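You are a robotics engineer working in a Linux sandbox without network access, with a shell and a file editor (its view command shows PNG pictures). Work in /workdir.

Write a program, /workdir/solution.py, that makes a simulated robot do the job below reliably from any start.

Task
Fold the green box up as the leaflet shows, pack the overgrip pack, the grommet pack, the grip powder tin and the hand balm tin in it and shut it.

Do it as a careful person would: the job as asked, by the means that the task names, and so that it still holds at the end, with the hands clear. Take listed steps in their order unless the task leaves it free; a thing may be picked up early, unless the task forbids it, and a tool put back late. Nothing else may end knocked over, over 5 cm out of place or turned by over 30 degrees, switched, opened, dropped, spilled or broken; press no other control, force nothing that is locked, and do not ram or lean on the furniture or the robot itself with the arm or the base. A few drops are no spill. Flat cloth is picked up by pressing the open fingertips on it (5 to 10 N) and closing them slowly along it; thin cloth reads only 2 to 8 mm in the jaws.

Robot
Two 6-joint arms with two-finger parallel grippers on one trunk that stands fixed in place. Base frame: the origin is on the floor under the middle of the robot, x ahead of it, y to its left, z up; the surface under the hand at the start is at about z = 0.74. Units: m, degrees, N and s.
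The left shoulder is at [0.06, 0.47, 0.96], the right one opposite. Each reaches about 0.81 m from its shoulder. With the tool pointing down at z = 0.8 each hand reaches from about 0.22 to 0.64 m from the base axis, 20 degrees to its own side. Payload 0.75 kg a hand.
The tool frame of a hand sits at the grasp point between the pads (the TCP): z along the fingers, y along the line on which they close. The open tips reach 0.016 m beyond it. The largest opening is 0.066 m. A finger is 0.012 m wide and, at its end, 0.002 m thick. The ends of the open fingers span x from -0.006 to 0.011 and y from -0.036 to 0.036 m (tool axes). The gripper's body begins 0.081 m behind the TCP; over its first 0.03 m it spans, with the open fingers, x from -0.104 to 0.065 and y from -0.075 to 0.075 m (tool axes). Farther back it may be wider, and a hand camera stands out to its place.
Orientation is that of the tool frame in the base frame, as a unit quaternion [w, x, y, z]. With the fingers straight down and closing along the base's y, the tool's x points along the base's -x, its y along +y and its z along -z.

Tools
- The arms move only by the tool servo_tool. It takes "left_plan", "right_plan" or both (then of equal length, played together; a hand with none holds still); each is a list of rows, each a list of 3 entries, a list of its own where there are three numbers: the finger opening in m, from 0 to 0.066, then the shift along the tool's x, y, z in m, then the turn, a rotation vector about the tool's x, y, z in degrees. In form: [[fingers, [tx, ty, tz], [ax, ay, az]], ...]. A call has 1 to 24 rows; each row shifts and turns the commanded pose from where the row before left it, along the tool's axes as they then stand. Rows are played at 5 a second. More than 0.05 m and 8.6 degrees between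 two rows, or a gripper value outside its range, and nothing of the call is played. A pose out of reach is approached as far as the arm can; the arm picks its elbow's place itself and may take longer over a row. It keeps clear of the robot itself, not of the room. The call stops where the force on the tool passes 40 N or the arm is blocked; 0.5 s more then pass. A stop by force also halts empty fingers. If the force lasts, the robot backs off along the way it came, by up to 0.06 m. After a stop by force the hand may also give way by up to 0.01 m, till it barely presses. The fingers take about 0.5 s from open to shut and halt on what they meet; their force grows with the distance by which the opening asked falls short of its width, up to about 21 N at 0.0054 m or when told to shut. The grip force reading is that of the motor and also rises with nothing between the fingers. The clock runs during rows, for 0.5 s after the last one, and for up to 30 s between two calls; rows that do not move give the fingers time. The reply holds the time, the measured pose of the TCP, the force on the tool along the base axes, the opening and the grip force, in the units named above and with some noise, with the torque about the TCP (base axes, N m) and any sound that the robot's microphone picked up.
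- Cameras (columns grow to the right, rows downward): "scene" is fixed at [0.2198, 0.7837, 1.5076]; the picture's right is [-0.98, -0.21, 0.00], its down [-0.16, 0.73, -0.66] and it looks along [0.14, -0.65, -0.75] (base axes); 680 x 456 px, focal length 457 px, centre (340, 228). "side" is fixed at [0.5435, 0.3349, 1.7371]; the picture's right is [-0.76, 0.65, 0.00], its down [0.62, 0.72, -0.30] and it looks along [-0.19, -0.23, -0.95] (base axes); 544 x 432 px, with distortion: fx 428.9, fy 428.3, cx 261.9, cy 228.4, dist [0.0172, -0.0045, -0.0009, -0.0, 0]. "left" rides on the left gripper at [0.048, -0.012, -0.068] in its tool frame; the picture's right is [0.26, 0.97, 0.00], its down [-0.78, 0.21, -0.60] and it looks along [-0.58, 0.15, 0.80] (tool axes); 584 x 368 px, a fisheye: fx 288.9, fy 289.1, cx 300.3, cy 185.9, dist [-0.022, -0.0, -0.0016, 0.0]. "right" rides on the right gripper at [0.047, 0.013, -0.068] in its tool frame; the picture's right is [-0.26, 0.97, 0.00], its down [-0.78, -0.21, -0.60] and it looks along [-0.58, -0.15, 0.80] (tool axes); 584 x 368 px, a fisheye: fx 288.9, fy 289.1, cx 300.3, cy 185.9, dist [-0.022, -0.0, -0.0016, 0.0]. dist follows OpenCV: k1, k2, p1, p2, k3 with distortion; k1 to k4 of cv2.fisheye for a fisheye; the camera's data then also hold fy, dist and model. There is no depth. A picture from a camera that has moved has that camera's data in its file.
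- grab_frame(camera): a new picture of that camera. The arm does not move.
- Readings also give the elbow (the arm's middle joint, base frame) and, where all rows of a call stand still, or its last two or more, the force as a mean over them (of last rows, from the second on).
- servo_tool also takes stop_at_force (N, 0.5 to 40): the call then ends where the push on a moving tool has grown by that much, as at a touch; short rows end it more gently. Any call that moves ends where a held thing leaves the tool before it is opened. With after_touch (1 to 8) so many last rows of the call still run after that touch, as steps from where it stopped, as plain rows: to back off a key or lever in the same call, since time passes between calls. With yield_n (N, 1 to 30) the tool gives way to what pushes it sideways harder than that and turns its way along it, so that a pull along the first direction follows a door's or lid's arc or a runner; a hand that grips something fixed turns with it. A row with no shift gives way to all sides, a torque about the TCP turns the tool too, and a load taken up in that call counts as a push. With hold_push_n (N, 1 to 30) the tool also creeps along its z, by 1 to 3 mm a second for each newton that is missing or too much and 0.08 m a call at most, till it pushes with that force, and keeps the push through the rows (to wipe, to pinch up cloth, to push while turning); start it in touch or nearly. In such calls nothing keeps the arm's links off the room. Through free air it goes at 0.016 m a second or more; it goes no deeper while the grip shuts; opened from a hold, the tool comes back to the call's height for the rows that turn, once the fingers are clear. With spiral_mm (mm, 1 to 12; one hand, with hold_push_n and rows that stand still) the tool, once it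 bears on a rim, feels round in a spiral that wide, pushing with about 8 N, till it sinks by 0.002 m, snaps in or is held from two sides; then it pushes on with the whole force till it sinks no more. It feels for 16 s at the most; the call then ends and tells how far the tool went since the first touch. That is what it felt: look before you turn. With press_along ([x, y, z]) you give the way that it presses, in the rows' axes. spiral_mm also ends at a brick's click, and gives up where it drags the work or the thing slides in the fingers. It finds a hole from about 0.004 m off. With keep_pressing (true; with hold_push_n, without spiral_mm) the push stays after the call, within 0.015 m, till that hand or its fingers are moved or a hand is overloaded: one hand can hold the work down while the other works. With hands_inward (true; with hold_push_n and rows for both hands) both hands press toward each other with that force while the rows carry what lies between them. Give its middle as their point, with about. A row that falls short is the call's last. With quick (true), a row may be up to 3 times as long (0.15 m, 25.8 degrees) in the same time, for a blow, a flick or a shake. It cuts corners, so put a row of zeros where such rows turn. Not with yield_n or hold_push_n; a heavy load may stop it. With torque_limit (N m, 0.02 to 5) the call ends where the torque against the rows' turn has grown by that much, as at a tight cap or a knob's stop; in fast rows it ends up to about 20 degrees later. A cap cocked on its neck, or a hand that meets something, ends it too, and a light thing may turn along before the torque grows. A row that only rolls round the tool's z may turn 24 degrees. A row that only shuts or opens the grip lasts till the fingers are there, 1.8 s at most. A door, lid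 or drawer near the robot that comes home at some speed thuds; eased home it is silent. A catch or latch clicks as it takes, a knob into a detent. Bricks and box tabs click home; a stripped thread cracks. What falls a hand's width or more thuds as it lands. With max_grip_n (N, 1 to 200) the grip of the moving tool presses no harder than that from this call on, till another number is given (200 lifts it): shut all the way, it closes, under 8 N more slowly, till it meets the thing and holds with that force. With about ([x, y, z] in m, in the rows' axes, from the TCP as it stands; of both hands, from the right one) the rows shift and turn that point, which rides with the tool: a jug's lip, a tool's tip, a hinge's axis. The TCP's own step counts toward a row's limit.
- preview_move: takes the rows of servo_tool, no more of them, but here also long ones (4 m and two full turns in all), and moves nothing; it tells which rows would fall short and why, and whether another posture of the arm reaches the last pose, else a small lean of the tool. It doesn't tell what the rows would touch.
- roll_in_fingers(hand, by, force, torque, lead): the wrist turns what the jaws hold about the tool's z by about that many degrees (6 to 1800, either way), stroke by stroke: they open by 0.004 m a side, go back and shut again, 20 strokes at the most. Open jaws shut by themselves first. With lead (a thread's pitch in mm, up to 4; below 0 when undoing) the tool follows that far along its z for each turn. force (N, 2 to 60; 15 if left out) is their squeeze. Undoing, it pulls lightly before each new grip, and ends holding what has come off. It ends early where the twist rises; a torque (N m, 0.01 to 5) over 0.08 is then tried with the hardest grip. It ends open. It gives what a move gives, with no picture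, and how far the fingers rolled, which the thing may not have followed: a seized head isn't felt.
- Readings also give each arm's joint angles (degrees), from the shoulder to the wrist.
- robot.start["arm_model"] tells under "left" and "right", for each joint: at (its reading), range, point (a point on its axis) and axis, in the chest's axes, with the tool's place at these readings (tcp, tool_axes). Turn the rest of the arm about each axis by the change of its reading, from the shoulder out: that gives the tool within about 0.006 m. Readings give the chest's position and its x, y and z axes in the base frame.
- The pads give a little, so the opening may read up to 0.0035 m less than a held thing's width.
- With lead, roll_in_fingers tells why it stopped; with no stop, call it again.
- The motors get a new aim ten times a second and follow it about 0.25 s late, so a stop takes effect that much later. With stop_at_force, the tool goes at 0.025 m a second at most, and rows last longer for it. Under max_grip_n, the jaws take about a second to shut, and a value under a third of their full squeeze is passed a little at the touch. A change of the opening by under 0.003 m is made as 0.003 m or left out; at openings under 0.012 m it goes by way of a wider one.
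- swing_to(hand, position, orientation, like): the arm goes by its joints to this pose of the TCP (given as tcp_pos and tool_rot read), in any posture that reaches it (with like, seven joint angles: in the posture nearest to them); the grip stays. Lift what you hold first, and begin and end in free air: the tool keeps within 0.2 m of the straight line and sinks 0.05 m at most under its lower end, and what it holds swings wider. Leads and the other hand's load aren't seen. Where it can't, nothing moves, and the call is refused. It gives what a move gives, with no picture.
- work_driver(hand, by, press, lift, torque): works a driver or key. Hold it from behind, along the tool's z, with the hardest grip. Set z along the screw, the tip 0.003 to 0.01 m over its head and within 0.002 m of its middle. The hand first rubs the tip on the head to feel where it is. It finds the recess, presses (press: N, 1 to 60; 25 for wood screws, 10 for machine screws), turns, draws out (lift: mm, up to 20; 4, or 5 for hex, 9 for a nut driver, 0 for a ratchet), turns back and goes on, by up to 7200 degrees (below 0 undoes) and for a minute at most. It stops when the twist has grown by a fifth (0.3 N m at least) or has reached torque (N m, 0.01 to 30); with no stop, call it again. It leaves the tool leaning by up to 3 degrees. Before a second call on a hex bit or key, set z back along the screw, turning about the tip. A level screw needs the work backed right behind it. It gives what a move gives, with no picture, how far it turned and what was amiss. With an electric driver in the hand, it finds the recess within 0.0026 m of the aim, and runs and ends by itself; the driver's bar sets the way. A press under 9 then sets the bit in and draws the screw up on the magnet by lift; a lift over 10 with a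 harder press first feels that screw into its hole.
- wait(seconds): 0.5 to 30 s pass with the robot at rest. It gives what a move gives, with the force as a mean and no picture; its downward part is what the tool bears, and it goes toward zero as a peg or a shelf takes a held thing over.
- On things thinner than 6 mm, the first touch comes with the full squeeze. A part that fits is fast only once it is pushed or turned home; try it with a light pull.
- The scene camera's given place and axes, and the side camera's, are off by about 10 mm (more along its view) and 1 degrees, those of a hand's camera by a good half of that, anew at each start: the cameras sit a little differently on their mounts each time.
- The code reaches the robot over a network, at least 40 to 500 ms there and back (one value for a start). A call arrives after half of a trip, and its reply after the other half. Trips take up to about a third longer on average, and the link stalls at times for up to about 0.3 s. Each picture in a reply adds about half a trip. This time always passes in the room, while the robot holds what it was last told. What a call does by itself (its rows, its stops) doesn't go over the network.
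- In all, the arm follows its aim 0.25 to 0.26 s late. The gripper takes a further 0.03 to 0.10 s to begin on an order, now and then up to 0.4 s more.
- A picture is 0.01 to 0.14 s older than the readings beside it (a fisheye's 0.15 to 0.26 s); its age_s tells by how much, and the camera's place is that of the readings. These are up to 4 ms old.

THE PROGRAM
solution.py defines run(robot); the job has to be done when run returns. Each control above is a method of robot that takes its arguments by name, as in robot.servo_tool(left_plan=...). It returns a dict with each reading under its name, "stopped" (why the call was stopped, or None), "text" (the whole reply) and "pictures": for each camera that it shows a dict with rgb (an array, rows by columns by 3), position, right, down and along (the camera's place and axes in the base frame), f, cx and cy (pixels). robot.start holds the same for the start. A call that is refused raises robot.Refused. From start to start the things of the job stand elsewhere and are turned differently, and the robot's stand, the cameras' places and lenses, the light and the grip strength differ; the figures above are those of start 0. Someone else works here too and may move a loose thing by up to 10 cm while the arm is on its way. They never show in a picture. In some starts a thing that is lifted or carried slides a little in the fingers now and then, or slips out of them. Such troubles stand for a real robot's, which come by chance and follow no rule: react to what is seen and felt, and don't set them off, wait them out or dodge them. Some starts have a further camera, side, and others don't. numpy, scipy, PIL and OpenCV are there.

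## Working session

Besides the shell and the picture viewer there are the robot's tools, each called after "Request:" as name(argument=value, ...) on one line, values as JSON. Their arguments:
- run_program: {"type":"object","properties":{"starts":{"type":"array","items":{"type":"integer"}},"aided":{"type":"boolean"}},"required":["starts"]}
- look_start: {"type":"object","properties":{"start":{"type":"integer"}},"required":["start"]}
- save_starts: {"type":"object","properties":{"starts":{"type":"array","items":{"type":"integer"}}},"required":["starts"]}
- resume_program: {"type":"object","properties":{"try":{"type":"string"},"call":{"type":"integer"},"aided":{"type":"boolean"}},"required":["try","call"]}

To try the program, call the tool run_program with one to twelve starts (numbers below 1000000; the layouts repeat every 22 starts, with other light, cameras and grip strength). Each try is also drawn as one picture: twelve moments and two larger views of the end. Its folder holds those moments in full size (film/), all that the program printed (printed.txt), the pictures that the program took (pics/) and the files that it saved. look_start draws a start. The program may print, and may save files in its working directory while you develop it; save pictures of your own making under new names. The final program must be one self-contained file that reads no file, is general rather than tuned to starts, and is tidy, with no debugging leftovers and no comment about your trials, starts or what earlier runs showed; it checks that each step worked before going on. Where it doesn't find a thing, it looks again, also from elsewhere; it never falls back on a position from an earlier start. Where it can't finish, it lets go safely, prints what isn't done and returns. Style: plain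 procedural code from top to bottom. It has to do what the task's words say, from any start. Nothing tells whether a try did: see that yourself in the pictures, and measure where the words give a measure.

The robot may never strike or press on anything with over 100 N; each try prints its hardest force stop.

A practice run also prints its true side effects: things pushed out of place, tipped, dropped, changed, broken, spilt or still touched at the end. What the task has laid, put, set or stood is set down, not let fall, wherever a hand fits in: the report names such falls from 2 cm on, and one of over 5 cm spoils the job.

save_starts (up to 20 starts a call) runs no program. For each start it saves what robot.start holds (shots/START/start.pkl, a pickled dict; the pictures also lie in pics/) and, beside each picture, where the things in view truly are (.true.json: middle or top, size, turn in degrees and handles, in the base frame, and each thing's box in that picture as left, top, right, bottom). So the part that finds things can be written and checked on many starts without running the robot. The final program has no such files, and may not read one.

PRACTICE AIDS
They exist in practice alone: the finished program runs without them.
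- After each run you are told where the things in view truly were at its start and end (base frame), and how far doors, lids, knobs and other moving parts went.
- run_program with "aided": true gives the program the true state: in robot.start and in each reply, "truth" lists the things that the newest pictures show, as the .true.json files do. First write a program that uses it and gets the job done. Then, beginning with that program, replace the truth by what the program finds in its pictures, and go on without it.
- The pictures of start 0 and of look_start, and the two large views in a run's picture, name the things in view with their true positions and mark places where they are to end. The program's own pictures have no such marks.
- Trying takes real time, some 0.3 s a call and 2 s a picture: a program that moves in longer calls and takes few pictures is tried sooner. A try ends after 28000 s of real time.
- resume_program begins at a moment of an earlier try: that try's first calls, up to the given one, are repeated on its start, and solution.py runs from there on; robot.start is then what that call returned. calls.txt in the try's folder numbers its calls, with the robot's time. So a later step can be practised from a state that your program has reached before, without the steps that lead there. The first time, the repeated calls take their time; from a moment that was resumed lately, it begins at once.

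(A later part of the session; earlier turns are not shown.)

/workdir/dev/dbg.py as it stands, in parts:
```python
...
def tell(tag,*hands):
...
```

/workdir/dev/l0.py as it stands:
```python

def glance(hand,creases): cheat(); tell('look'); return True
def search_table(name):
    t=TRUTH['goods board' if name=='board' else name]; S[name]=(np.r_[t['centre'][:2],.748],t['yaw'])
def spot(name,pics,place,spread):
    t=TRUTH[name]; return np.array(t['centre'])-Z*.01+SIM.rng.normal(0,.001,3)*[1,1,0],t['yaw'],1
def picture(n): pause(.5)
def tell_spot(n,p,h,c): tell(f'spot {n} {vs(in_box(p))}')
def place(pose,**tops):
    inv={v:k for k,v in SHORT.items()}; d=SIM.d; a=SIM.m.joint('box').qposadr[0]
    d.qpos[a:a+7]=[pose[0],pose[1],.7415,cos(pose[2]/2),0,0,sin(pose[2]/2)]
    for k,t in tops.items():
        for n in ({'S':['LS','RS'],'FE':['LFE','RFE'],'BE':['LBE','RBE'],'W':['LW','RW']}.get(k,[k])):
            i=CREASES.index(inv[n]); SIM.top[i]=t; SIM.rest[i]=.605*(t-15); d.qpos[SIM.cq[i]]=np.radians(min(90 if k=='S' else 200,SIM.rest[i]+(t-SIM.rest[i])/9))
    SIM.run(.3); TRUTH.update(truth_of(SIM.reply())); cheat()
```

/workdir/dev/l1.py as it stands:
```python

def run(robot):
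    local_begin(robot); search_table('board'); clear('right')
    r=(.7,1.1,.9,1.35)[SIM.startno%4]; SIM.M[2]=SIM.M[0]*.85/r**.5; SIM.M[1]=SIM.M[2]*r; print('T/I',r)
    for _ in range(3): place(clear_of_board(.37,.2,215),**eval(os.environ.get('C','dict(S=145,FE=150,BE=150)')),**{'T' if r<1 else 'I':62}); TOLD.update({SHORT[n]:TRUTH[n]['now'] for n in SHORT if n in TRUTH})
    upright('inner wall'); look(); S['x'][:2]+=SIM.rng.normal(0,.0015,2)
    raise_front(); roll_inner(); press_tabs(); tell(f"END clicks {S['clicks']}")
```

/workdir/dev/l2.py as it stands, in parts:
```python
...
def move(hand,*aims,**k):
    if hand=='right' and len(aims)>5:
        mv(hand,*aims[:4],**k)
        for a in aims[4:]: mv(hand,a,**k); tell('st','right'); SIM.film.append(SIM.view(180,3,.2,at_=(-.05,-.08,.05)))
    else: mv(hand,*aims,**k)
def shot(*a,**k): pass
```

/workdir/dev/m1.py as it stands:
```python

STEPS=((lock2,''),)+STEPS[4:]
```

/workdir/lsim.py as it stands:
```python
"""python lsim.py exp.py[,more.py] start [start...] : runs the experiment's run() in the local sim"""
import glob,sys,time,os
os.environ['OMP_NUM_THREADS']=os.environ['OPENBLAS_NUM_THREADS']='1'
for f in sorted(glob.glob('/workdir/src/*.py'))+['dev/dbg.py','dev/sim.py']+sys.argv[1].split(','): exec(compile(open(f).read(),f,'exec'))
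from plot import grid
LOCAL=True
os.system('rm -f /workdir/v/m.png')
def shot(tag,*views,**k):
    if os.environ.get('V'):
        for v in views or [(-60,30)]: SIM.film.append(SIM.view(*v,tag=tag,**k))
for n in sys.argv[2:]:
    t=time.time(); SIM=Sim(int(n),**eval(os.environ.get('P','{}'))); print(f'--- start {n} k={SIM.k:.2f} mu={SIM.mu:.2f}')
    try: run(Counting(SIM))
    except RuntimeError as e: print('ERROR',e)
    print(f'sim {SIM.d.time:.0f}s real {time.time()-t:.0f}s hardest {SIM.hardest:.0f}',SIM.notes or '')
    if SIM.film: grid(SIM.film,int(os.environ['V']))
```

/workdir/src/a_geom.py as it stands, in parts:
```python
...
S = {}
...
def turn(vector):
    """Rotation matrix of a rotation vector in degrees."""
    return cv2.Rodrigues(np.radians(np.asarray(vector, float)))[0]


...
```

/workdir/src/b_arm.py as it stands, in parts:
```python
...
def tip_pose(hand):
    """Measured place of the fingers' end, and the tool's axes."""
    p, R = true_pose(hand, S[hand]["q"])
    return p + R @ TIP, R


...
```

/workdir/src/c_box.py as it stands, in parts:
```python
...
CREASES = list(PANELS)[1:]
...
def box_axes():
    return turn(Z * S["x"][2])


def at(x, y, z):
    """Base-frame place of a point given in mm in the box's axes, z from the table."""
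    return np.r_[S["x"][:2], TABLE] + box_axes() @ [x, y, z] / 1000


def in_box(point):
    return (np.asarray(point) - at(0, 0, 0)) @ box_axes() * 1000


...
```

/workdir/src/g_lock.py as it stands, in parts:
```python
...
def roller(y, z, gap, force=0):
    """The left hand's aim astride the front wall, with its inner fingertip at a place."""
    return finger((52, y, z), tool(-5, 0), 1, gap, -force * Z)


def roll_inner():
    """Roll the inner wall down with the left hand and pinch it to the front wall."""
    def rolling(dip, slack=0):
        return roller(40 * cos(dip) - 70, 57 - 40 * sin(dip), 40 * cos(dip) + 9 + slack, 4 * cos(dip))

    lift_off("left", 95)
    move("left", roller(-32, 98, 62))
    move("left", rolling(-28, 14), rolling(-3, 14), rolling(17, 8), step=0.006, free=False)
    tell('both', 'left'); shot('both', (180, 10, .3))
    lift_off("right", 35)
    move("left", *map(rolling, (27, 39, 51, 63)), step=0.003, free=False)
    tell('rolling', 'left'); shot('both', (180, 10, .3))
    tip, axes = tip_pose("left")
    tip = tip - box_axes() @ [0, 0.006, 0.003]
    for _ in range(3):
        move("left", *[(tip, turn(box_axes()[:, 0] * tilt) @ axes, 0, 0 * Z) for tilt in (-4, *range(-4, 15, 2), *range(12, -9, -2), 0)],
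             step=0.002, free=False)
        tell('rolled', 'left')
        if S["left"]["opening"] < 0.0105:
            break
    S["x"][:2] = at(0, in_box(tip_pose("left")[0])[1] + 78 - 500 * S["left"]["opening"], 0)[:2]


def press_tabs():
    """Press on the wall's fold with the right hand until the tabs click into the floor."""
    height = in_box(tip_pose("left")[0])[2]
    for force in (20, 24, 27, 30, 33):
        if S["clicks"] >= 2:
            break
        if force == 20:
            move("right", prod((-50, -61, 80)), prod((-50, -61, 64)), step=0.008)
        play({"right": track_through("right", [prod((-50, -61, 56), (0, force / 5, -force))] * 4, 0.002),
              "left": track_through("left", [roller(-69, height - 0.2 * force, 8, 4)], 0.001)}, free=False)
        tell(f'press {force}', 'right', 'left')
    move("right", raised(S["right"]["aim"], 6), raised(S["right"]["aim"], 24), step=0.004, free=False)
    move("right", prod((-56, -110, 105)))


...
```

```bash
cd /workdir; for r in 050_start2 050_start1 050_start5 050_start12 051_start1; do echo "== $r"; grep -n "saved inner" runs/$r/out.txt; tail -n 22 runs/$r/out.txt | grep '^\[' | cut -c1-220; done; cat dev/sim.py | head -150
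```

```text
== 050_start2
84:saved inner call 451
[458] roof: F=92 T=14 I=65 LS=81 RS=84 LFE=103 RFE=112 |r miss 3,-0,2 g0/26 F 2,-23,11  
[461] both: I=92 LFE=95 RFE=99 |l miss -1,-2,4 g45/0 F -6,1,13  
[463] STOP: F=90 T=17 I=116 LS=84 LFE=90 RFE=90 x=377 y=290 stopped in row 13 (left hand): the force on the tool passed its limit at 40 N (the readings are from after the stop); the commanded pose is now the measured one
== 050_start1
67:saved inner call 360
[367] roof: F=91 T=58 I=16 LFE=94 RFE=95 |r miss -0,1,-0 g0/25 F 1,-10,8  
[370] both: F=88 T=79 I=19 RS=88 |l miss -1,-1,2 g45/0 F 3,-2,11  
[372] STOP: T=97 I=63 LS=90 RS=90 LFE=90 RFE=90 x=362 y=212 stopped in row 18 (left hand): the force on the tool passed its limit at 40 N (the readings are from after the stop); the commanded pose is now the measured one
== 050_start5
75:saved inner call 401
[401] look 0.91 230/238 269/286 253/286 err 8,-4,-1 T~-0(30) I~35(3): LS=86 x=361 y=230  
[408] roof: F=91 T=57 I=9 LS=85 LFE=95 RFE=96 x=363 y=235 |r miss 1,-1,-1 g0/22 F -2,-18,11  
[411] both: F=84 T=78 LFE=89 RFE=89 x=375 y=209 yaw=-28 |l miss -2,-3,7 g46/3 F -4,3,17  
[413] rolled: F=90 T=97 I=35 LS=90 RS=90 LFE=91 RFE=90 x=357 y=190 yaw=-20 |l miss -2,1,0 g10/0 F -7,6,8  
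[415] press 20: I=32 |r miss -0,-5,-12 g0/23 F 1,10,12  
[416] press 24: y=188 |r miss -1,-6,-12 g0/22 F 1,2,16  
[417] press 27:  |r miss -0,-6,-13 g0/22 F 1,2,18  
[418] press 30:  |r miss -0,-6,-13 g0/22 F 2,1,22  
[419] press 33:  |r miss -1,-7,-13 g0/23 F 1,-4,24  
[420] press 36:  |r miss -1,-7,-13 g0/22 F 1,-2,27  
[421] released: I=33 |r miss -0,-0,-3 g0/22 F 1,-3,-8  
== 050_start12
64:saved inner call 356
[356] look 0.86 100/104 210/253 120/126 err 1,-1,0 T~-0(31) I~33(0): RS=85 x=369 y=195  
[362] STOP: T=27 x=375 y=203 stopped in row 6 (right hand): the force on the tool passed its limit at 40 N (the readings are from after the stop); the commanded pose is now the measured one 
== 051_start1
[368] roof: F=91 T=61 I=16 LS=86 RS=85 LFE=95 LBE=86 RFE=96 RBE=87 x=358 y=215 yaw=-9 |r miss -1,1,-1 g0/26 F 0,-11,8  
[371] both: T=78 I=29 LS=88 RS=88 |l miss -1,-1,2 g55/0 F 3,-4,9  
[373] rolling: T=98 I=55 LS=90 RS=90 LFE=91 RFE=91 y=213 |l miss 2,-1,2 g26/3 F -12,9,6  
[375] rolled: F=89 T=96 I=64 LFE=90 RFE=90 |l miss 1,1,1 g20/20 F -9,6,5  
[377] rolled: T=92 I=69 |l miss 1,2,1 g20/30 F -12,11,6  
[379] rolled: T=90 I=73 |l miss 1,1,1 g19/28 F -14,12,5  
[381] press 20: T=88 I=75 |r miss 2,-3,-1 g0/26 F -0,-14,21 |l miss 1,4,3 g18/27 F -14,13,12  
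[382] press 24:  |r miss 3,-3,-1 g0/26 F -1,-11,23 |l miss 1,4,4 g18/26 F -18,17,13  
[383] press 27:  |r miss 3,-3,-1 g0/26 F 1,-6,26 |l miss 2,4,5 g18/25 F -19,15,15  
[384] press 30: I=77 |r miss 3,-3,-1 g0/25 F -2,-16,30 |l miss 2,3,5 g18/25 F -12,11,18  
[385] press 33: T=87 y=211 |r miss 3,-3,-1 g0/26 F 1,-4,32 |l miss 2,3,6 g18/25 F -10,10,18  
"""Local stand-in for the robot (dev only). Needs the src functions in the namespace (exec'ed by lsim.py)."""
import mujoco, pickle
from scipy.spatial.transform import Rotation as Rot
LAY=pickle.load(open('/workdir/layouts.pkl','rb'))
EDGE={0:.175,1:.21,2:.25,3:.21,4:.19,5:.215,6:.24,7:.21,8:.19,9:.19,10:.25,11:.19,12:.285,13:.17,14:.175,15:.215,16:.24,17:.24,18:.24,19:.18,20:.195,21:.18}
ITEM={'overgrip pack':(.45,.2,.7),'grommet pack':(.1,.35,.8),'grip powder tin':(.9,.8,.1),'hand balm tin':(.95,.95,.95)}
def fs(v): return ' '.join('%.6g'%x for x in np.ravel(v))
class Refused(Exception): pass
class Sim:
    Refused=Refused
    def __init__(s,start,k=None,mu=None,err=1.0,pose=None):
        rng=s.rng=np.random.default_rng(start); L=LAY[start%22]; s.startno=start
        s.k=k=k or rng.uniform(.125,.195); s.mu=mu=mu or rng.uniform(.36,.54)
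        s.kp=np.degrees(np.array([2.6,4.8,5.4,2.0,2.3,.6]))*np.exp(rng.normal(0,.12,6)); fr=np.radians(STICK)*s.kp*np.exp(rng.normal(0,.1,6))
        s.sag=SAG*(1+rng.normal(0,.03,6)); s.fr=fr
        assets=''; body=''; act=''; eq=''
        def fing(sg):
            v=[]
            for t in(0,95):
                for x in(-.8-.365*t,8.8+.2*t):
                    for y in(.101*t+.15,2.4+.427*t): v.append([x,sg*y,15.3-t])
            return np.array(v)/1000
        for sg in(1,-1): assets+=f'<mesh name="f{sg}" vertex="{fs(fing(sg))}"/>'
        for h in HANDS:
            def J(i,ax): return f'<joint name="{h}{i}" axis="{fs(ax)}" frictionloss="{fr[i]}" solreffriction=".004 1" solimpfriction=".999 .9999 .001" damping="{s.kp[i]*.09}" armature="{[.1,.4,.4,.14,.05,.02][i]}"/>'
            own='contype="2" conaffinity="5"' if h=='left' else 'contype="4" conaffinity="3"'
            e=np.array([sin(CRANK),0,cos(CRANK)])*UPPER
            def box(n,lo,hi): lo,hi=np.array(lo)/1000,np.array(hi)/1000; return f'<geom name="{h} {n}" type="box" pos="{fs((lo+hi)/2)}" size="{fs((hi-lo)/2)}" mass=".1" {own} rgba=".35 .35 .38 1"/>'
            F=''.join(f'<body gravcomp="1"><joint name="{h}f{sg}" type="slide" axis="0 {sg} 0" range="0 .0335" armature=".24" damping="60"/><geom name="{h} finger{sg}" type="mesh" mesh="f{sg}" mass=".08" {own} rgba="{".5 .3 .3" if sg>0 else ".3 .3 .5"} 1"/><geom name="{h} finger pad{sg}" type="box" pos=".004 {sg*.0008} .0053" size=".0048 .0008 .0098" mass="0" {own}/></body>' for sg in(1,-1))
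            body+=f'''<body pos="{fs(SHOULDER[h])}" gravcomp="1">{J(0,Z)}<geom type="sphere" size=".04" mass=".5" {own} rgba=".3 .3 .3 1"/><body gravcomp="1">{J(1,Y)}<geom name="{h} upper" type="capsule" fromto="0 0 0 {fs(e)}" size=".03" mass=".8" {own} rgba=".3 .3 .3 1"/>
<body pos="{fs(e)}" gravcomp="1">{J(2,Y)}<geom name="{h} fore" type="capsule" fromto="0 0 0 0 0 {FORE}" size=".033" mass=".5" {own} rgba=".3 .3 .3 1"/><body pos="0 0 {FORE}" gravcomp="1">{J(3,Z)}<geom size=".02" mass=".1" {own}/><body gravcomp="1">{J(4,Y)}<geom name="{h} wrist" type="capsule" fromto="0 0 0 0 0 .04" size=".033" mass=".1" {own} rgba=".3 .3 .3 1"/>
<body name="{h}" pos="0 0 {WRIST}" gravcomp="1">{J(5,Z)}{box("palm",[-35,-52,-135],[35,52,-81])}{box("d405",[-104,-23,-125],[-35,23,-81])}{box("fisheye",[30,-29,-95],[65,29,-62])}{F}</body></body></body></body></body></body>'''
            act+=''.join(f'<position joint="{h}{i}" kp="{s.kp[i]}"/>' for i in range(6))+f'<position joint="{h}f1" kp="{4*21/.0054}" forcerange="-42 42"/>'
            eq+=f'<joint joint1="{h}f1" joint2="{h}f-1" solref=".004 1" solimp=".999 .9999 .001"/>'
        def panel(n):
            nonlocal assets
            par,pt,ax,o=PANELS[n]; pp=np.array(PANELS[par][1] if par else (0,0)); o=np.array(o,float)-pt
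            if 'ear' in n: o[(abs(o[:,0])<90)&(abs(o[:,1])<1),0]*=91.3/89.5
            if n=='inner wall': o[:,1]=np.maximum(o[:,1],-51)
            area=cv2.contourArea(np.float32(o))*1e-6
            g=f'name="{n}" mass="{area*.45}" priority="1" friction="{mu} .002 .0001" condim="3" solref=".005 1" solimp=".99 .999 .001" rgba=".2 .6 .35 1" conaffinity="7"'
            if len(o)==4 and abs(area*1e6-np.prod(np.ptp(o,axis=0)))<1: G=f'<geom type="box" pos="{fs(np.r_[o.mean(0),0]/1000)}" size="{fs(np.r_[np.ptp(o,axis=0),3]/2000)}" {g}/>'
            else: assets+=f'<mesh name="{n}" vertex="{fs([np.r_[p,z]/1000 for p in o for z in(-1.5,1.5)])}"/>'; G=f'<geom type="mesh" mesh="{n}" {g}/>'
            if n=='inner wall': G+=f'<geom type="box" pos="0 -.0515 0" size=".06 .0025 .0015" {g.replace(n,"tab").replace("mass=","user=")} mass="0"/>'
            kids=''.join(panel(c) for c in PANELS if PANELS[c][0]==n)
            if not par: return G+kids
            return f'<body name="{n}" pos="{fs(np.r_[np.array(pt)-pp,0]/1000)}"><joint name="{n}" axis="{fs(ax)}" solreffriction=".004 1" solimpfriction=".999 .9999 .001" range="-.6 3.1" solreflimit=".005 1" solimplimit=".99 .999 .001" armature="2e-5" damping=".004"/>{G}{kids}</body>'
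        b=L['green box']; pose=pose or (*b['centre'][:2],b['yaw'])
        body+=f'<body name="floor" pos="{pose[0]} {pose[1]} .7415" euler="0 0 {np.radians(pose[2])}"><freejoint name="box"/>{panel("floor")}</body>'
        for n,c in ITEM.items():
            t=L[n]; sz=np.array(t['size'])/2
            body+=f'<body name="{n}" pos="{fs(t["centre"])}" euler="0 0 {np.radians(t["yaw"])}"><freejoint name="{n}"/><geom name="{n}" type="{"cylinder" if "tin" in n else "box"}" size="{fs(sz[1:] if "tin" in n else sz)}" mass=".03" friction=".6" condim="4" rgba="{fs(c)} 1" conaffinity="7"/></body>'
        t=L['goods board']; e=EDGE[start%22]
        body+=f'<geom name="board" type="box" pos="{fs(t["centre"][:2])} .744" size=".075 .12 .004" euler="0 0 {np.radians(t["yaw"])}" rgba=".55 .33 .15 1" conaffinity="7"/><geom name="table" type="box" pos="{e+.4} 0 .69" size=".4 .9 .05" friction=".8" rgba=".85 .75 .55 1" conaffinity="7"/><geom name="platform" type="box" pos="-.03 0 .795" size=".2 .7 .035" rgba=".2 .2 .22 1" conaffinity="7"/>'
        s.xml=f'<mujoco><compiler angle="radian"/><option timestep=".002" cone="elliptic" impratio="20" integrator="implicitfast" noslip_iterations="3"/><default><geom solref=".005 1" solimp=".99 .999 .001"/></default><asset>{assets}</asset><worldbody>{body}</worldbody><actuator>{act}</actuator><equality>{eq}</equality></mujoco>'
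        m=s.m=mujoco.MjModel.from_xml_string(s.xml); d=s.d=mujoco.MjData(m)
        s.cj=np.array([m.joint(n).id for n in CREASES]); s.cq=m.jnt_qposadr[s.cj]
        ln={'front wall':172,'wall top':160,'inner wall':132,'back wall':172,'lid':165,'lid flap':155}
        s.M=np.array([k/146*ln.get(n,48 if 'ear' in n else 130 if 'wing' in n else 146) for n in CREASES])*rng.uniform(.9,1.1,14)*1.1; s.top=np.full(14,15.); m.jnt_stiffness[s.cj]=s.M/.26; m.dof_frictionloss[m.jnt_dofadr[s.cj]]=s.M*.1
        s.rest=np.zeros(14); s.locked=False; s.notes={}; s.film=[]; s.sound=[]; s.hardest=0
        s.qa={h:m.joint(h+'0').qposadr[0] for h in HANDS}; s.off={h:rng.normal(0,1,6)*[.07,.07,.1,.2,.15,.3]*err for h in HANDS}
        s.cmd={}; s.qc={}; s.g={}; s.gc={}; s.lag={}; s.gmax=42*rng.uniform(.85,1.15)
        for h,p in zip(HANDS,([.34,.10,1.04],[.325,-.14,1.04])):
            s.cmd[h]=(np.array(p),DOWN.copy()); s.lag[h]=s.qc[h]=q=inverse(h,*s.cmd[h]); s.g[h]=s.gc[h]=OPEN
            d.qpos[s.qa[h]:s.qa[h]+8]=np.r_[np.radians(q+s.sag*weight_on(q)*.7),.033,.033]
        m.actuator_forcerange[[6,13]]=-s.gmax,s.gmax
        s.run(.5); s.start=s.reply()
    def angles(s): return np.degrees(s.d.qpos[s.cq])
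    def run(s,T,goal=None):
        m,d=s.m,s.d; n=int(round(T/.02)); q0=dict(s.qc); sag={}
        for h in HANDS:
            w=weight_on(s.qc[h])+[0,1.2,0,0,0,0]; sag[h]=s.sag*w
            if hasattr(s,'F'): w=w+.8*np.degrees(jacobian(s.qc[h])[:3].T@s.F[h])
            m.dof_frictionloss[m.joint(h+'1').dofadr[0]]=s.fr[1]+np.radians(RUB[1]*abs(w[1]))*s.kp[1]
        for i in range(n):
            for j,h in enumerate(HANDS):
                if goal and h in goal: s.qc[h]=q0[h]+(goal[h]-q0[h])*(i+1)/n
                s.lag[h]=s.lag[h]+(s.qc[h]-s.lag[h])*.2; s.gc[h]+=np.clip(s.g[h]-s.gc[h],-.0026,.0026)
                d.ctrl[7*j:7*j+6]=np.radians(s.lag[h]+sag[h]); d.ctrl[7*j+6]=s.gc[h]/2
            mujoco.mj_step(m,d,10); a=s.angles()
            s.rest=np.maximum(s.rest,.53*(a-15)); s.rest+=np.maximum(0,.625*(a-15)-s.rest)*.02/4
            s.top=np.maximum(s.top,a); m.jnt_stiffness[s.cj[3*s.locked:]]=(s.M*np.interp(s.top,(15,30),(1.02,.9))/np.radians(s.top-.53*(s.top-15)))[3*s.locked:]
            tg=m.geom('tab').id; on=not(abs(a[:3].sum()-270)<2.5 or s.locked); m.geom_contype[tg]=on; m.geom_conaffinity[tg]=7*on
            if not s.locked and abs(a[:3].sum()-270)<2 and abs(a[0]-90)<6 and abs(a[1]-90)<12: s.locked=True; s.sound.append('heard: click, click'); s.rest[:3]=90; m.jnt_stiffness[s.cj[:3]]=3
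            m.qpos_spring[s.cq]=np.radians(s.rest)
        s.watch()
    def contacts(s):
        out={}; f=np.zeros(6)
        for i in range(s.d.ncon):
            c=s.d.contact[i]; mujoco.mj_contactForce(s.m,s.d,i,f); a,b=[s.m.geom(g).name.replace(' pad','') for g in c.geom]
            w=c.frame.reshape(3,3).T@f[:3]
            if a>b: a,b,w=b,a,-w
            out[a,b]=out.get((a,b),0)+w
        return out
    def watch(s):
        s.F={h:np.zeros(3) for h in HANDS}
        for (a,b),w in s.contacts().items():
            n=np.linalg.norm(w); ab=a+'/'+b
            for h in HANDS: s.F[h]+=w*(b.startswith(h+' finger')-a.startswith(h+' finger'))
            arm=[x.split()[0] in HANDS and x not in PANELS for x in(a,b)]
            if n>.02 and (all(arm) or any(x in ab for x in('palm','d405','fisheye','wrist','fore','upper','platform')) or 'board' in ab and not any(x in ab for x in ITEM)): s.notes[ab]=max(s.notes.get(ab,0),round(n,1))
        s.hardest=max(s.hardest,*[np.linalg.norm(f) for f in s.F.values()])
    def read_force(s,h):
        q=np.degrees(s.d.qpos[s.qa[h]:s.qa[h]+6]); j=7*HANDS.index(h)
        return -np.linalg.pinv(np.degrees(jacobian(q)[:3]).T)@s.d.actuator_force[j:j+6]
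    def reply(s,stopped=None):
        r={'t':s.d.time,'stopped':stopped,'text':' '.join(s.sound),'pictures':{}}
        if s.sound: r['sound']=s.sound
        s.sound=[]
        for j,(h,side) in enumerate(zip(HANDS,(-1,1))):
            q=np.degrees(s.d.qpos[s.qa[h]:s.qa[h]+6])+s.off[h]; p,R=forward(h,q)
            r.update({h+'_joint angles':np.insert(q*[side,1,1,side,1,side],2,0).round(1),h+'_tcp_pos':p,h+'_opening':s.d.qpos[s.qa[h]+6:s.qa[h]+8].sum(),h+'_contact_force':s.read_force(h),h+'_mean force':s.read_force(h),h+'_finger_force':round(abs(s.d.actuator_force[7*j+6])/2,1)})
        R=s.d.body('floor').xmat.reshape(3,3)
        r['truth']=[dict(name='green box',centre=s.d.body('floor').xpos.copy(),yaw=round(atan(R[1,0],R[0,0]),1),tilt=round(np.degrees(np.arccos(min(1,R[2,2])))))]+[dict(name='green box '+n,now=a) for n,a in zip(CREASES,s.angles())]
        for n in ITEM: R=s.d.body(n).xmat.reshape(3,3); r['truth'].append(dict(name=n,centre=s.d.body(n).xpos.copy(),yaw=atan(R[1,0],R[0,0])))
        r['truth'].append(LAY[s.startno%22]['goods board'])
        return r
    def servo_tool(s,left_plan=None,right_plan=None,max_grip_n=None,stop_at_force=None):
        plans={h:p for h,p in zip(HANDS,(left_plan,right_plan)) if p}; stopped=None; jit={h:s.rng.normal(0,1,6)*([4e-4]*3+[.15]*3) for h in HANDS}
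        for h in plans:
            if max_grip_n: s.m.actuator_forcerange[7*HANDS.index(h)+6]=-min(s.gmax,2*max_grip_n),s.gmax
        for i in range(len(list(plans.values())[0])):
            goal={}
            for h,plan in plans.items():
                g,sh,tu=plan[i]; p,R=s.cmd[h]; s.cmd[h]=(p+R@sh,R@turn(tu)); q=inverse(h,s.cmd[h][0]+jit[h][:3],turn(jit[h][3:])@s.cmd[h][1])
                goal[h]=np.clip(q,[-175,-104,12,-175,-105,-175],[175,70,178,175,126,175])-s.off[h]
                if g<=0: s.g[h]=-.006
                elif abs(g-s.g[h])>=.0015: s.g[h]=min(OPEN,s.g[h]+np.sign(g-s.g[h])*max(.003,abs(g-s.g[h])))
            s.run(.2,goal)
            if max(np.linalg.norm(s.F[h]) for h in plans)>40: 
                stopped='force'
                for h in plans: q=np.degrees(s.d.qpos[s.qa[h]:s.qa[h]+6]); s.qc[h]=q; s.cmd[h]=forward(h,q+s.off[h])
                break
        s.run(.8); return s.reply(stopped)
    def swing_to(s,hand,position,orientation):
        s.cmd[hand]=(np.array(position),Rot.from_quat(np.roll(orientation,-1)).as_matrix()); s.run(1.5,{hand:inverse(hand,*s.cmd[hand])-s.off[hand]}); s.run(.8); return s.reply()
    def wait(s,seconds): s.run(seconds); return s.reply()
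    def grab_frame(s,camera): return s.reply()
    def state(s): return pickle.dumps({k:v for k,v in s.__dict__.items() if k!='film'})
    def restore(s,b): s.__dict__.update(pickle.loads(b))
    def view(s,az,el,span=.36,at_=(0,0,.05),W=320,H=240,tag=''):
        b=s.d.body('floor'); R=b.xmat.reshape(3,3); R=turn(Z*atan(R[1,0],R[0,0])); c=b.xpos+R@at_
        f=-R@[cos(az)*cos(el),sin(az)*cos(el),sin(el)]; r=R@[-sin(az),cos(az),0]; dn=np.cross(f,r); D=.9
        u,v=np.meshgrid((np.arange(W)-W/2)/W*span/D,(np.arange(H)-H/2)/W*span/D); vec=unit(f+u[...,None]*r+v[...,None]*dn)
        gid=np.zeros(W*H,np.int32); dist=np.zeros(W*H); nor=np.zeros(W*H*3); s.m.geom_group[[s.m.geom(n).id for n in('platform','left upper','right upper','left fore','right fore')]]=3
        mujoco.mj_multiRay(s.m,s.d,c-f*D,vec.ravel(),np.array([1,1,1,0,0,0],np.uint8),1,-1,gid,dist,nor,W*H,5.)
        nor=nor.reshape(-1,3); sh=.55+.55*(nor@unit(-f*.6-dn*.7+r*.35)); im=np.where(gid[:,None]<0,1,s.m.geom_rgba[gid,:3]*sh[:,None]).reshape(H,W,3); g=gid.reshape(H,W)
        im[(g!=np.roll(g,1,0))|(g!=np.roll(g,1,1))]*=.45
        im=np.ascontiguousarray(np.clip(im[...,::-1]*255,0,255)).astype(np.uint8); cv2.putText(im,tag,(3,13),0,.45,(0,0,200),1); return im
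```

```bash
cd /workdir && python - <<'E'
import re
s=open('dev/sim.py').read()
s=s.replace('''range="-.6 3.1"''','''range="-.6 {dict(zip(CREASES[1:3],(1.69,2.11))).get(n,3.1)}"''')
open('dev/sim.py','w').write(s)
s=open('src/g_lock.py').read()
a=s.index('    move("left", *map(rolling, (27, 39, 51, 63))'); b=s.index('def press_tabs')
s=s[:a]+'''    move("left", *map(rolling, (27, 36, 45)), roller(-42, 7, 37), roller(-52, 7, 27), step=0.003, free=False)
    tell('rolling', 'left'); shot('both', (180, 10, .3))
    move("left", roller(-71, 7, 0), roller(-73, 7, 0), step=0.002, free=False)
    tell('pinched', 'left')
    tip, axes = tip_pose("left")
    for _ in range(3):
        if S["left"]["opening"] < 0.0105:
            break
        move("left", *[(tip, turn(box_axes()[:, 0] * tilt) @ axes) for tilt in (*range(0, 15, 2), *range(12, -9, -2), 0)],
             step=0.002, free=False)
        tell('rocked', 'left')
    S["x"][:2] = at(0, in_box(tip_pose("left")[0])[1] + 78 - 500 * S["left"]["opening"], 0)[:2]


'''+s[b:]
open('src/g_lock.py','w').write(s)
E
P="dict(mu=.65)" ./par dev/l0.py,dev/l1.py 0 1 2 3 | ./flt 150
```

```text
--- start 0 k=0.17 mu=0.65
T/I 0.7
[8] upright: T=77 I=9 x=370 y=200 yaw=-8 |l miss -1,0,-1 g19/0 |F/L1:22 L-1/tab:3 
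[10] look: T=41 I=1 
[18] roof: F=88 T=70 I=7 LFE=94 RFE=94 |r miss 1,1,-2 g-2/15 |floor/L1:23 floor/L-1:5 I/R-1:5 
[21] both: F=86 T=90 I=22 LS=90 RS=90 LFE=90 RFE=90 |l miss -1,-1,-1 g55/0 |I/L1:5 
[23] rolling: F=89 T=95 I=64 y=198 |l miss 1,-0,2 g27/1 |I/L1:3 L1/tab:4 
[24] pinched: T=89 I=75 y=196 |l miss 3,5,2 g23/24 |I/L1:27 F/L-1:21 floor/tab:29 
[25] rocked: T=91 I=90 y=201 |l miss -1,-1,2 g9/24 |I/L1:25 F/L-1:23 [['heard: click, click']]
[27] END clicks 2: 
sim 71s real 8s hardest 30 
--- start 1 k=0.16 mu=0.65
T/I 1.1
[8] upright: T=15 I=74 x=370 y=199 yaw=-8 |l miss -1,-2,-2 g20/3 |F/L1:23 I/L-1:8 
[10] look: T=2 I=38 y=202 
[18] roof: F=90 T=14 I=73 LFE=91 RFE=91 |r miss 2,-2,-1 g-2/15 |floor/L1:22 floor/L-1:4 I/R-1:6 
[21] both: I=99 |l miss -1,-1,-1 g55/0 |I/L1:4 
[23] rolling: T=47 I=112 LS=88 RS=88 x=369 y=201 |l miss 2,-3,5 g27/0 |I/L1:4 L1/tab:5 
[24] pinched: T=59 I=121 y=205 |l miss 1,2,2 g9/21 |I/L1:25 F/L-1:19 
[26] press 20: T=78 I=103 |r miss 1,-0,1 g-3/13 |l miss 1,-1,-0 g9/5 |I/L1:4 F/L-1:7 
[27] press 24: T=92 I=89 LS=90 RS=90 |r miss 0,-0,-1 g-3/13 |l miss 0,-1,0 g9/5 |I/L1:6 L1/RS:4 F/L-1:8 [['heard: click, click']]
[29] END clicks 2: 
sim 71s real 9s hardest 32 
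--- start 2 k=0.14 mu=0.65
T/I 0.9
[8] upright: T=74 I=12 x=370 y=290 yaw=-8 |l miss -0,-0,-0 g19/1 |F/L1:18 L-1/tab:2 
[10] look: T=39 I=1 y=291 
[18] roof: F=91 T=64 I=11 LFE=95 RFE=95 |r miss 2,-2,-3 g-2/15 |floor/L1:23 floor/L-1:5 I/R-1:8 
[21] both: F=89 T=80 I=30 LS=88 RS=89 LFE=94 RFE=94 |l miss -2,-0,-0 g55/0 |I/L1:4 
[23] rolling: T=93 I=66 LS=90 RS=90 LFE=90 RFE=90 y=289 |l miss 1,0,2 g27/1 |I/L1:3 L1/tab:1 
[24] pinched: T=72 I=108 |l miss 1,-1,2 g9/20 |I/L1:21 F/L-1:21 
[26] press 20: F=90 T=91 I=89 |r miss 1,0,-2 g-3/13 |l miss -0,-1,-1 g9/3 |I/L1:5 F/L-1:2 [['heard: click, click']]
[28] END clicks 2: 
sim 70s real 8s hardest 29 
--- start 3 k=0.13 mu=0.65
T/I 1.35
[8] upright: T=13 I=76 x=370 y=199 yaw=-8 |l miss -1,-3,-0 g19/2 |F/L1:21 I/L-1:6 
[10] look: T=1 I=41 y=202 
[18] roof: F=90 T=12 I=78 LFE=90 RFE=90 |r miss 3,-2,-2 g-2/15 |floor/L1:22 floor/L-1:4 I/R-1:6 
[21] both: I=101 |l miss -0,-2,1 g55/0 |I/L1:3 
[23] rolling: T=54 I=111 LS=88 RS=88 |l miss -0,-6,4 g27/0 | 
[24] pinched: T=59 I=121 x=368 |l miss -1,0,3 g9/23 |I/L1:26 F/L-1:22 
[26] press 20: T=92 I=89 LS=90 RS=90 |r miss 0,-0,-1 g-3/13 |l miss -0,-1,-1 g9/5 |I/L1:5 F/L-1:5 [['heard: click, click']]
[28] END clicks 2: T=91 I=90 
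sim 70s real 8s hardest 27 
```

```bash
cd /workdir && EXTRA=dev/m1.py UNTIL=lock2 ./mk 050_start1 inner lock2
```

```text
(no output)
```

Request:
resume_program(try="050_start1", call=360, aided=true)

```text
start 1: the program ran to its end; ended at 827 s after 29 calls; force stops 0; side effects: none; picture: runs/052_start1/film.png
truly, at the start (base frame, m): green box middle [0.375, 0.03, 0.741], turned 4.0 degrees; overgrip pack middle [0.418, -0.375, 0.758], turned 148.0 degrees; green box inside top [0.374, 0.032, 0.743], turned 4.0 degrees; grommet pack middle [0.35, -0.332, 0.758], turned 148.0 degrees; grip powder tin middle [0.475, -0.287, 0.758], turned 148.0 degrees; hand balm tin middle [0.407, -0.244, 0.758], turned 148.0 degrees; green box left side middle [0.262, 0.022, 0.741], turned to -0.0 degrees (shut 90.0, open 0.0); green box front wall middle [0.382, -0.073, 0.741], turned to -0.0 degrees (shut 90.0, open 0.0); green box back wall middle [0.367, 0.133, 0.741], turned to -0.0 degrees (shut 90.0, open 0.0); goods board middle [0.415, -0.308, 0.746], turned 148.0 degrees; green box wall top middle [0.384, -0.103, 0.741], turned to -0.0 degrees (shut 90.0, open 0.0); green box left front ear middle [0.269, -0.08, 0.741], turned to -0.0 degrees (shut 90.0, open 0.0); green box right side middle [0.487, 0.038, 0.741], turned to -0.0 degrees (shut 90.0, open 0.0); green box left back ear middle [0.255, 0.125, 0.741], turned to 0.0 degrees (shut 90.0, open 0.0); green box inner wall middle [0.386, -0.132, 0.741], turned to -0.0 degrees (shut 90.0, open 0.0); green box right front ear middle [0.494, -0.064, 0.741], turned to -0.0 degrees (shut 90.0, open 0.0)
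truly, at the end (base frame, m): green box middle [0.357, 0.112, 0.742], turned -8.0 degrees; overgrip pack middle [0.418, -0.375, 0.758], turned 148.0 degrees; green box inside top [0.357, 0.113, 0.743], turned -8.0 degrees; grommet pack middle [0.35, -0.332, 0.758], turned 148.0 degrees; grip powder tin middle [0.475, -0.287, 0.758], turned 148.0 degrees; hand balm tin middle [0.407, -0.244, 0.758], turned 148.0 degrees; green box wall top middle [0.346, 0.039, 0.795], turned to 81.0 degrees (shut 90.0, open 0.0); green box inner wall middle [0.347, 0.043, 0.769], turned to 98.1 degrees (shut 90.0, open 0.0); green box front wall middle [0.346, 0.036, 0.768], turned to 89.5 degrees (shut 90.0, open 0.0); green box right side middle [0.443, 0.099, 0.768], turned to 89.0 degrees (shut 90.0, open 0.0); green box right back ear middle [0.424, 0.178, 0.769], turned to 86.9 degrees (shut 90.0, open 0.0); green box left side middle [0.271, 0.124, 0.768], turned to 89.3 degrees (shut 90.0, open 0.0); green box left back ear middle [0.31, 0.194, 0.768], turned to 86.0 degrees (shut 90.0, open 0.0); green box left front ear middle [0.29, 0.047, 0.768], turned to 89.6 degrees (shut 90.0, open 0.0); green box back wall middle [0.371, 0.214, 0.742], turned to -0.0 degrees (shut 90.0, open 0.0); goods board middle [0.415, -0.308, 0.746], turned 148.0 degrees
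truly, parts that move: green box left side turns from 90 (shut) to 0 (open) degrees: -0 at the start, -0 to 89.5 on the way, 89.3 at the end; green box front wall turns from 90 (shut) to 0 (open) degrees: -0 at the start, -0 to 90.7 on the way, 89.5 at the end; green box back wall turns from 90 (shut) to 0 (open) degrees: -0 at the start, -1.2 to -0 on the way, -0 at the end; green box wall top turns from 90 (shut) to 0 (open) degrees: -0 at the start, -0 to 92.4 on the way, 81 at the end; green box left front ear turns from 90 (shut) to 0 (open) degrees: -0 at the start, -0 to 95.4 on the way, 89.6 at the end; green box right side turns from 90 (shut) to 0 (open) degrees: -0 at the start, -0 to 89.4 on the way, 89 at the end; green box left back ear turns from 90 (shut) to 0 (open) degrees: 0 at the start, 0 to 86.2 on the way, 86 at the end; green box inner wall turns from 90 (shut) to 0 (open) degrees: -0 at the start, -0 to 110 on the way, 98.1 at the end
lock2 389; DONE
```

```bash
cd /workdir; cat runs/052_start1/out.txt | cut -c1-220
```

```text
[368] roof: F=91 T=61 I=17 LS=86 RS=85 LFE=94 LBE=86 RFE=96 RBE=87 x=359 y=214 yaw=-9 |r miss -0,1,-2 g0/26 F -1,-17,9  
[371] both: T=78 I=28 LS=88 RS=88 |l miss -2,-1,2 g55/0 F 4,-3,8  
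[373] rolling: F=89 T=92 I=67 LS=90 RS=89 LFE=90 RFE=90 |l miss 0,-0,1 g27/1 F -14,9,5  
[374] pinched: F=90 T=70 I=110 y=216 |l miss 1,0,2 g8/19 F -4,4,7  
[376] press 20: T=76 I=104 |r miss 1,-2,-0 g0/26 F -1,-4,18 |l miss 2,-1,3 g8/33 F 9,-6,12  
[377] press 24: T=79 I=102 |r miss 1,-2,-1 g0/25 F 1,5,20 |l miss 2,-1,4 g8/33 F 8,-5,10  
[378] press 27: T=81 I=100 |r miss 1,-3,-1 g0/26 F 1,2,22 |l miss 2,-1,4 g8/33 F 6,-4,14  ['click, click']
[389] look 0.89 207/216 178/222 173/176 err 4,-2,-0 : I=98 x=357 y=112  
saved lock2 call 389
```

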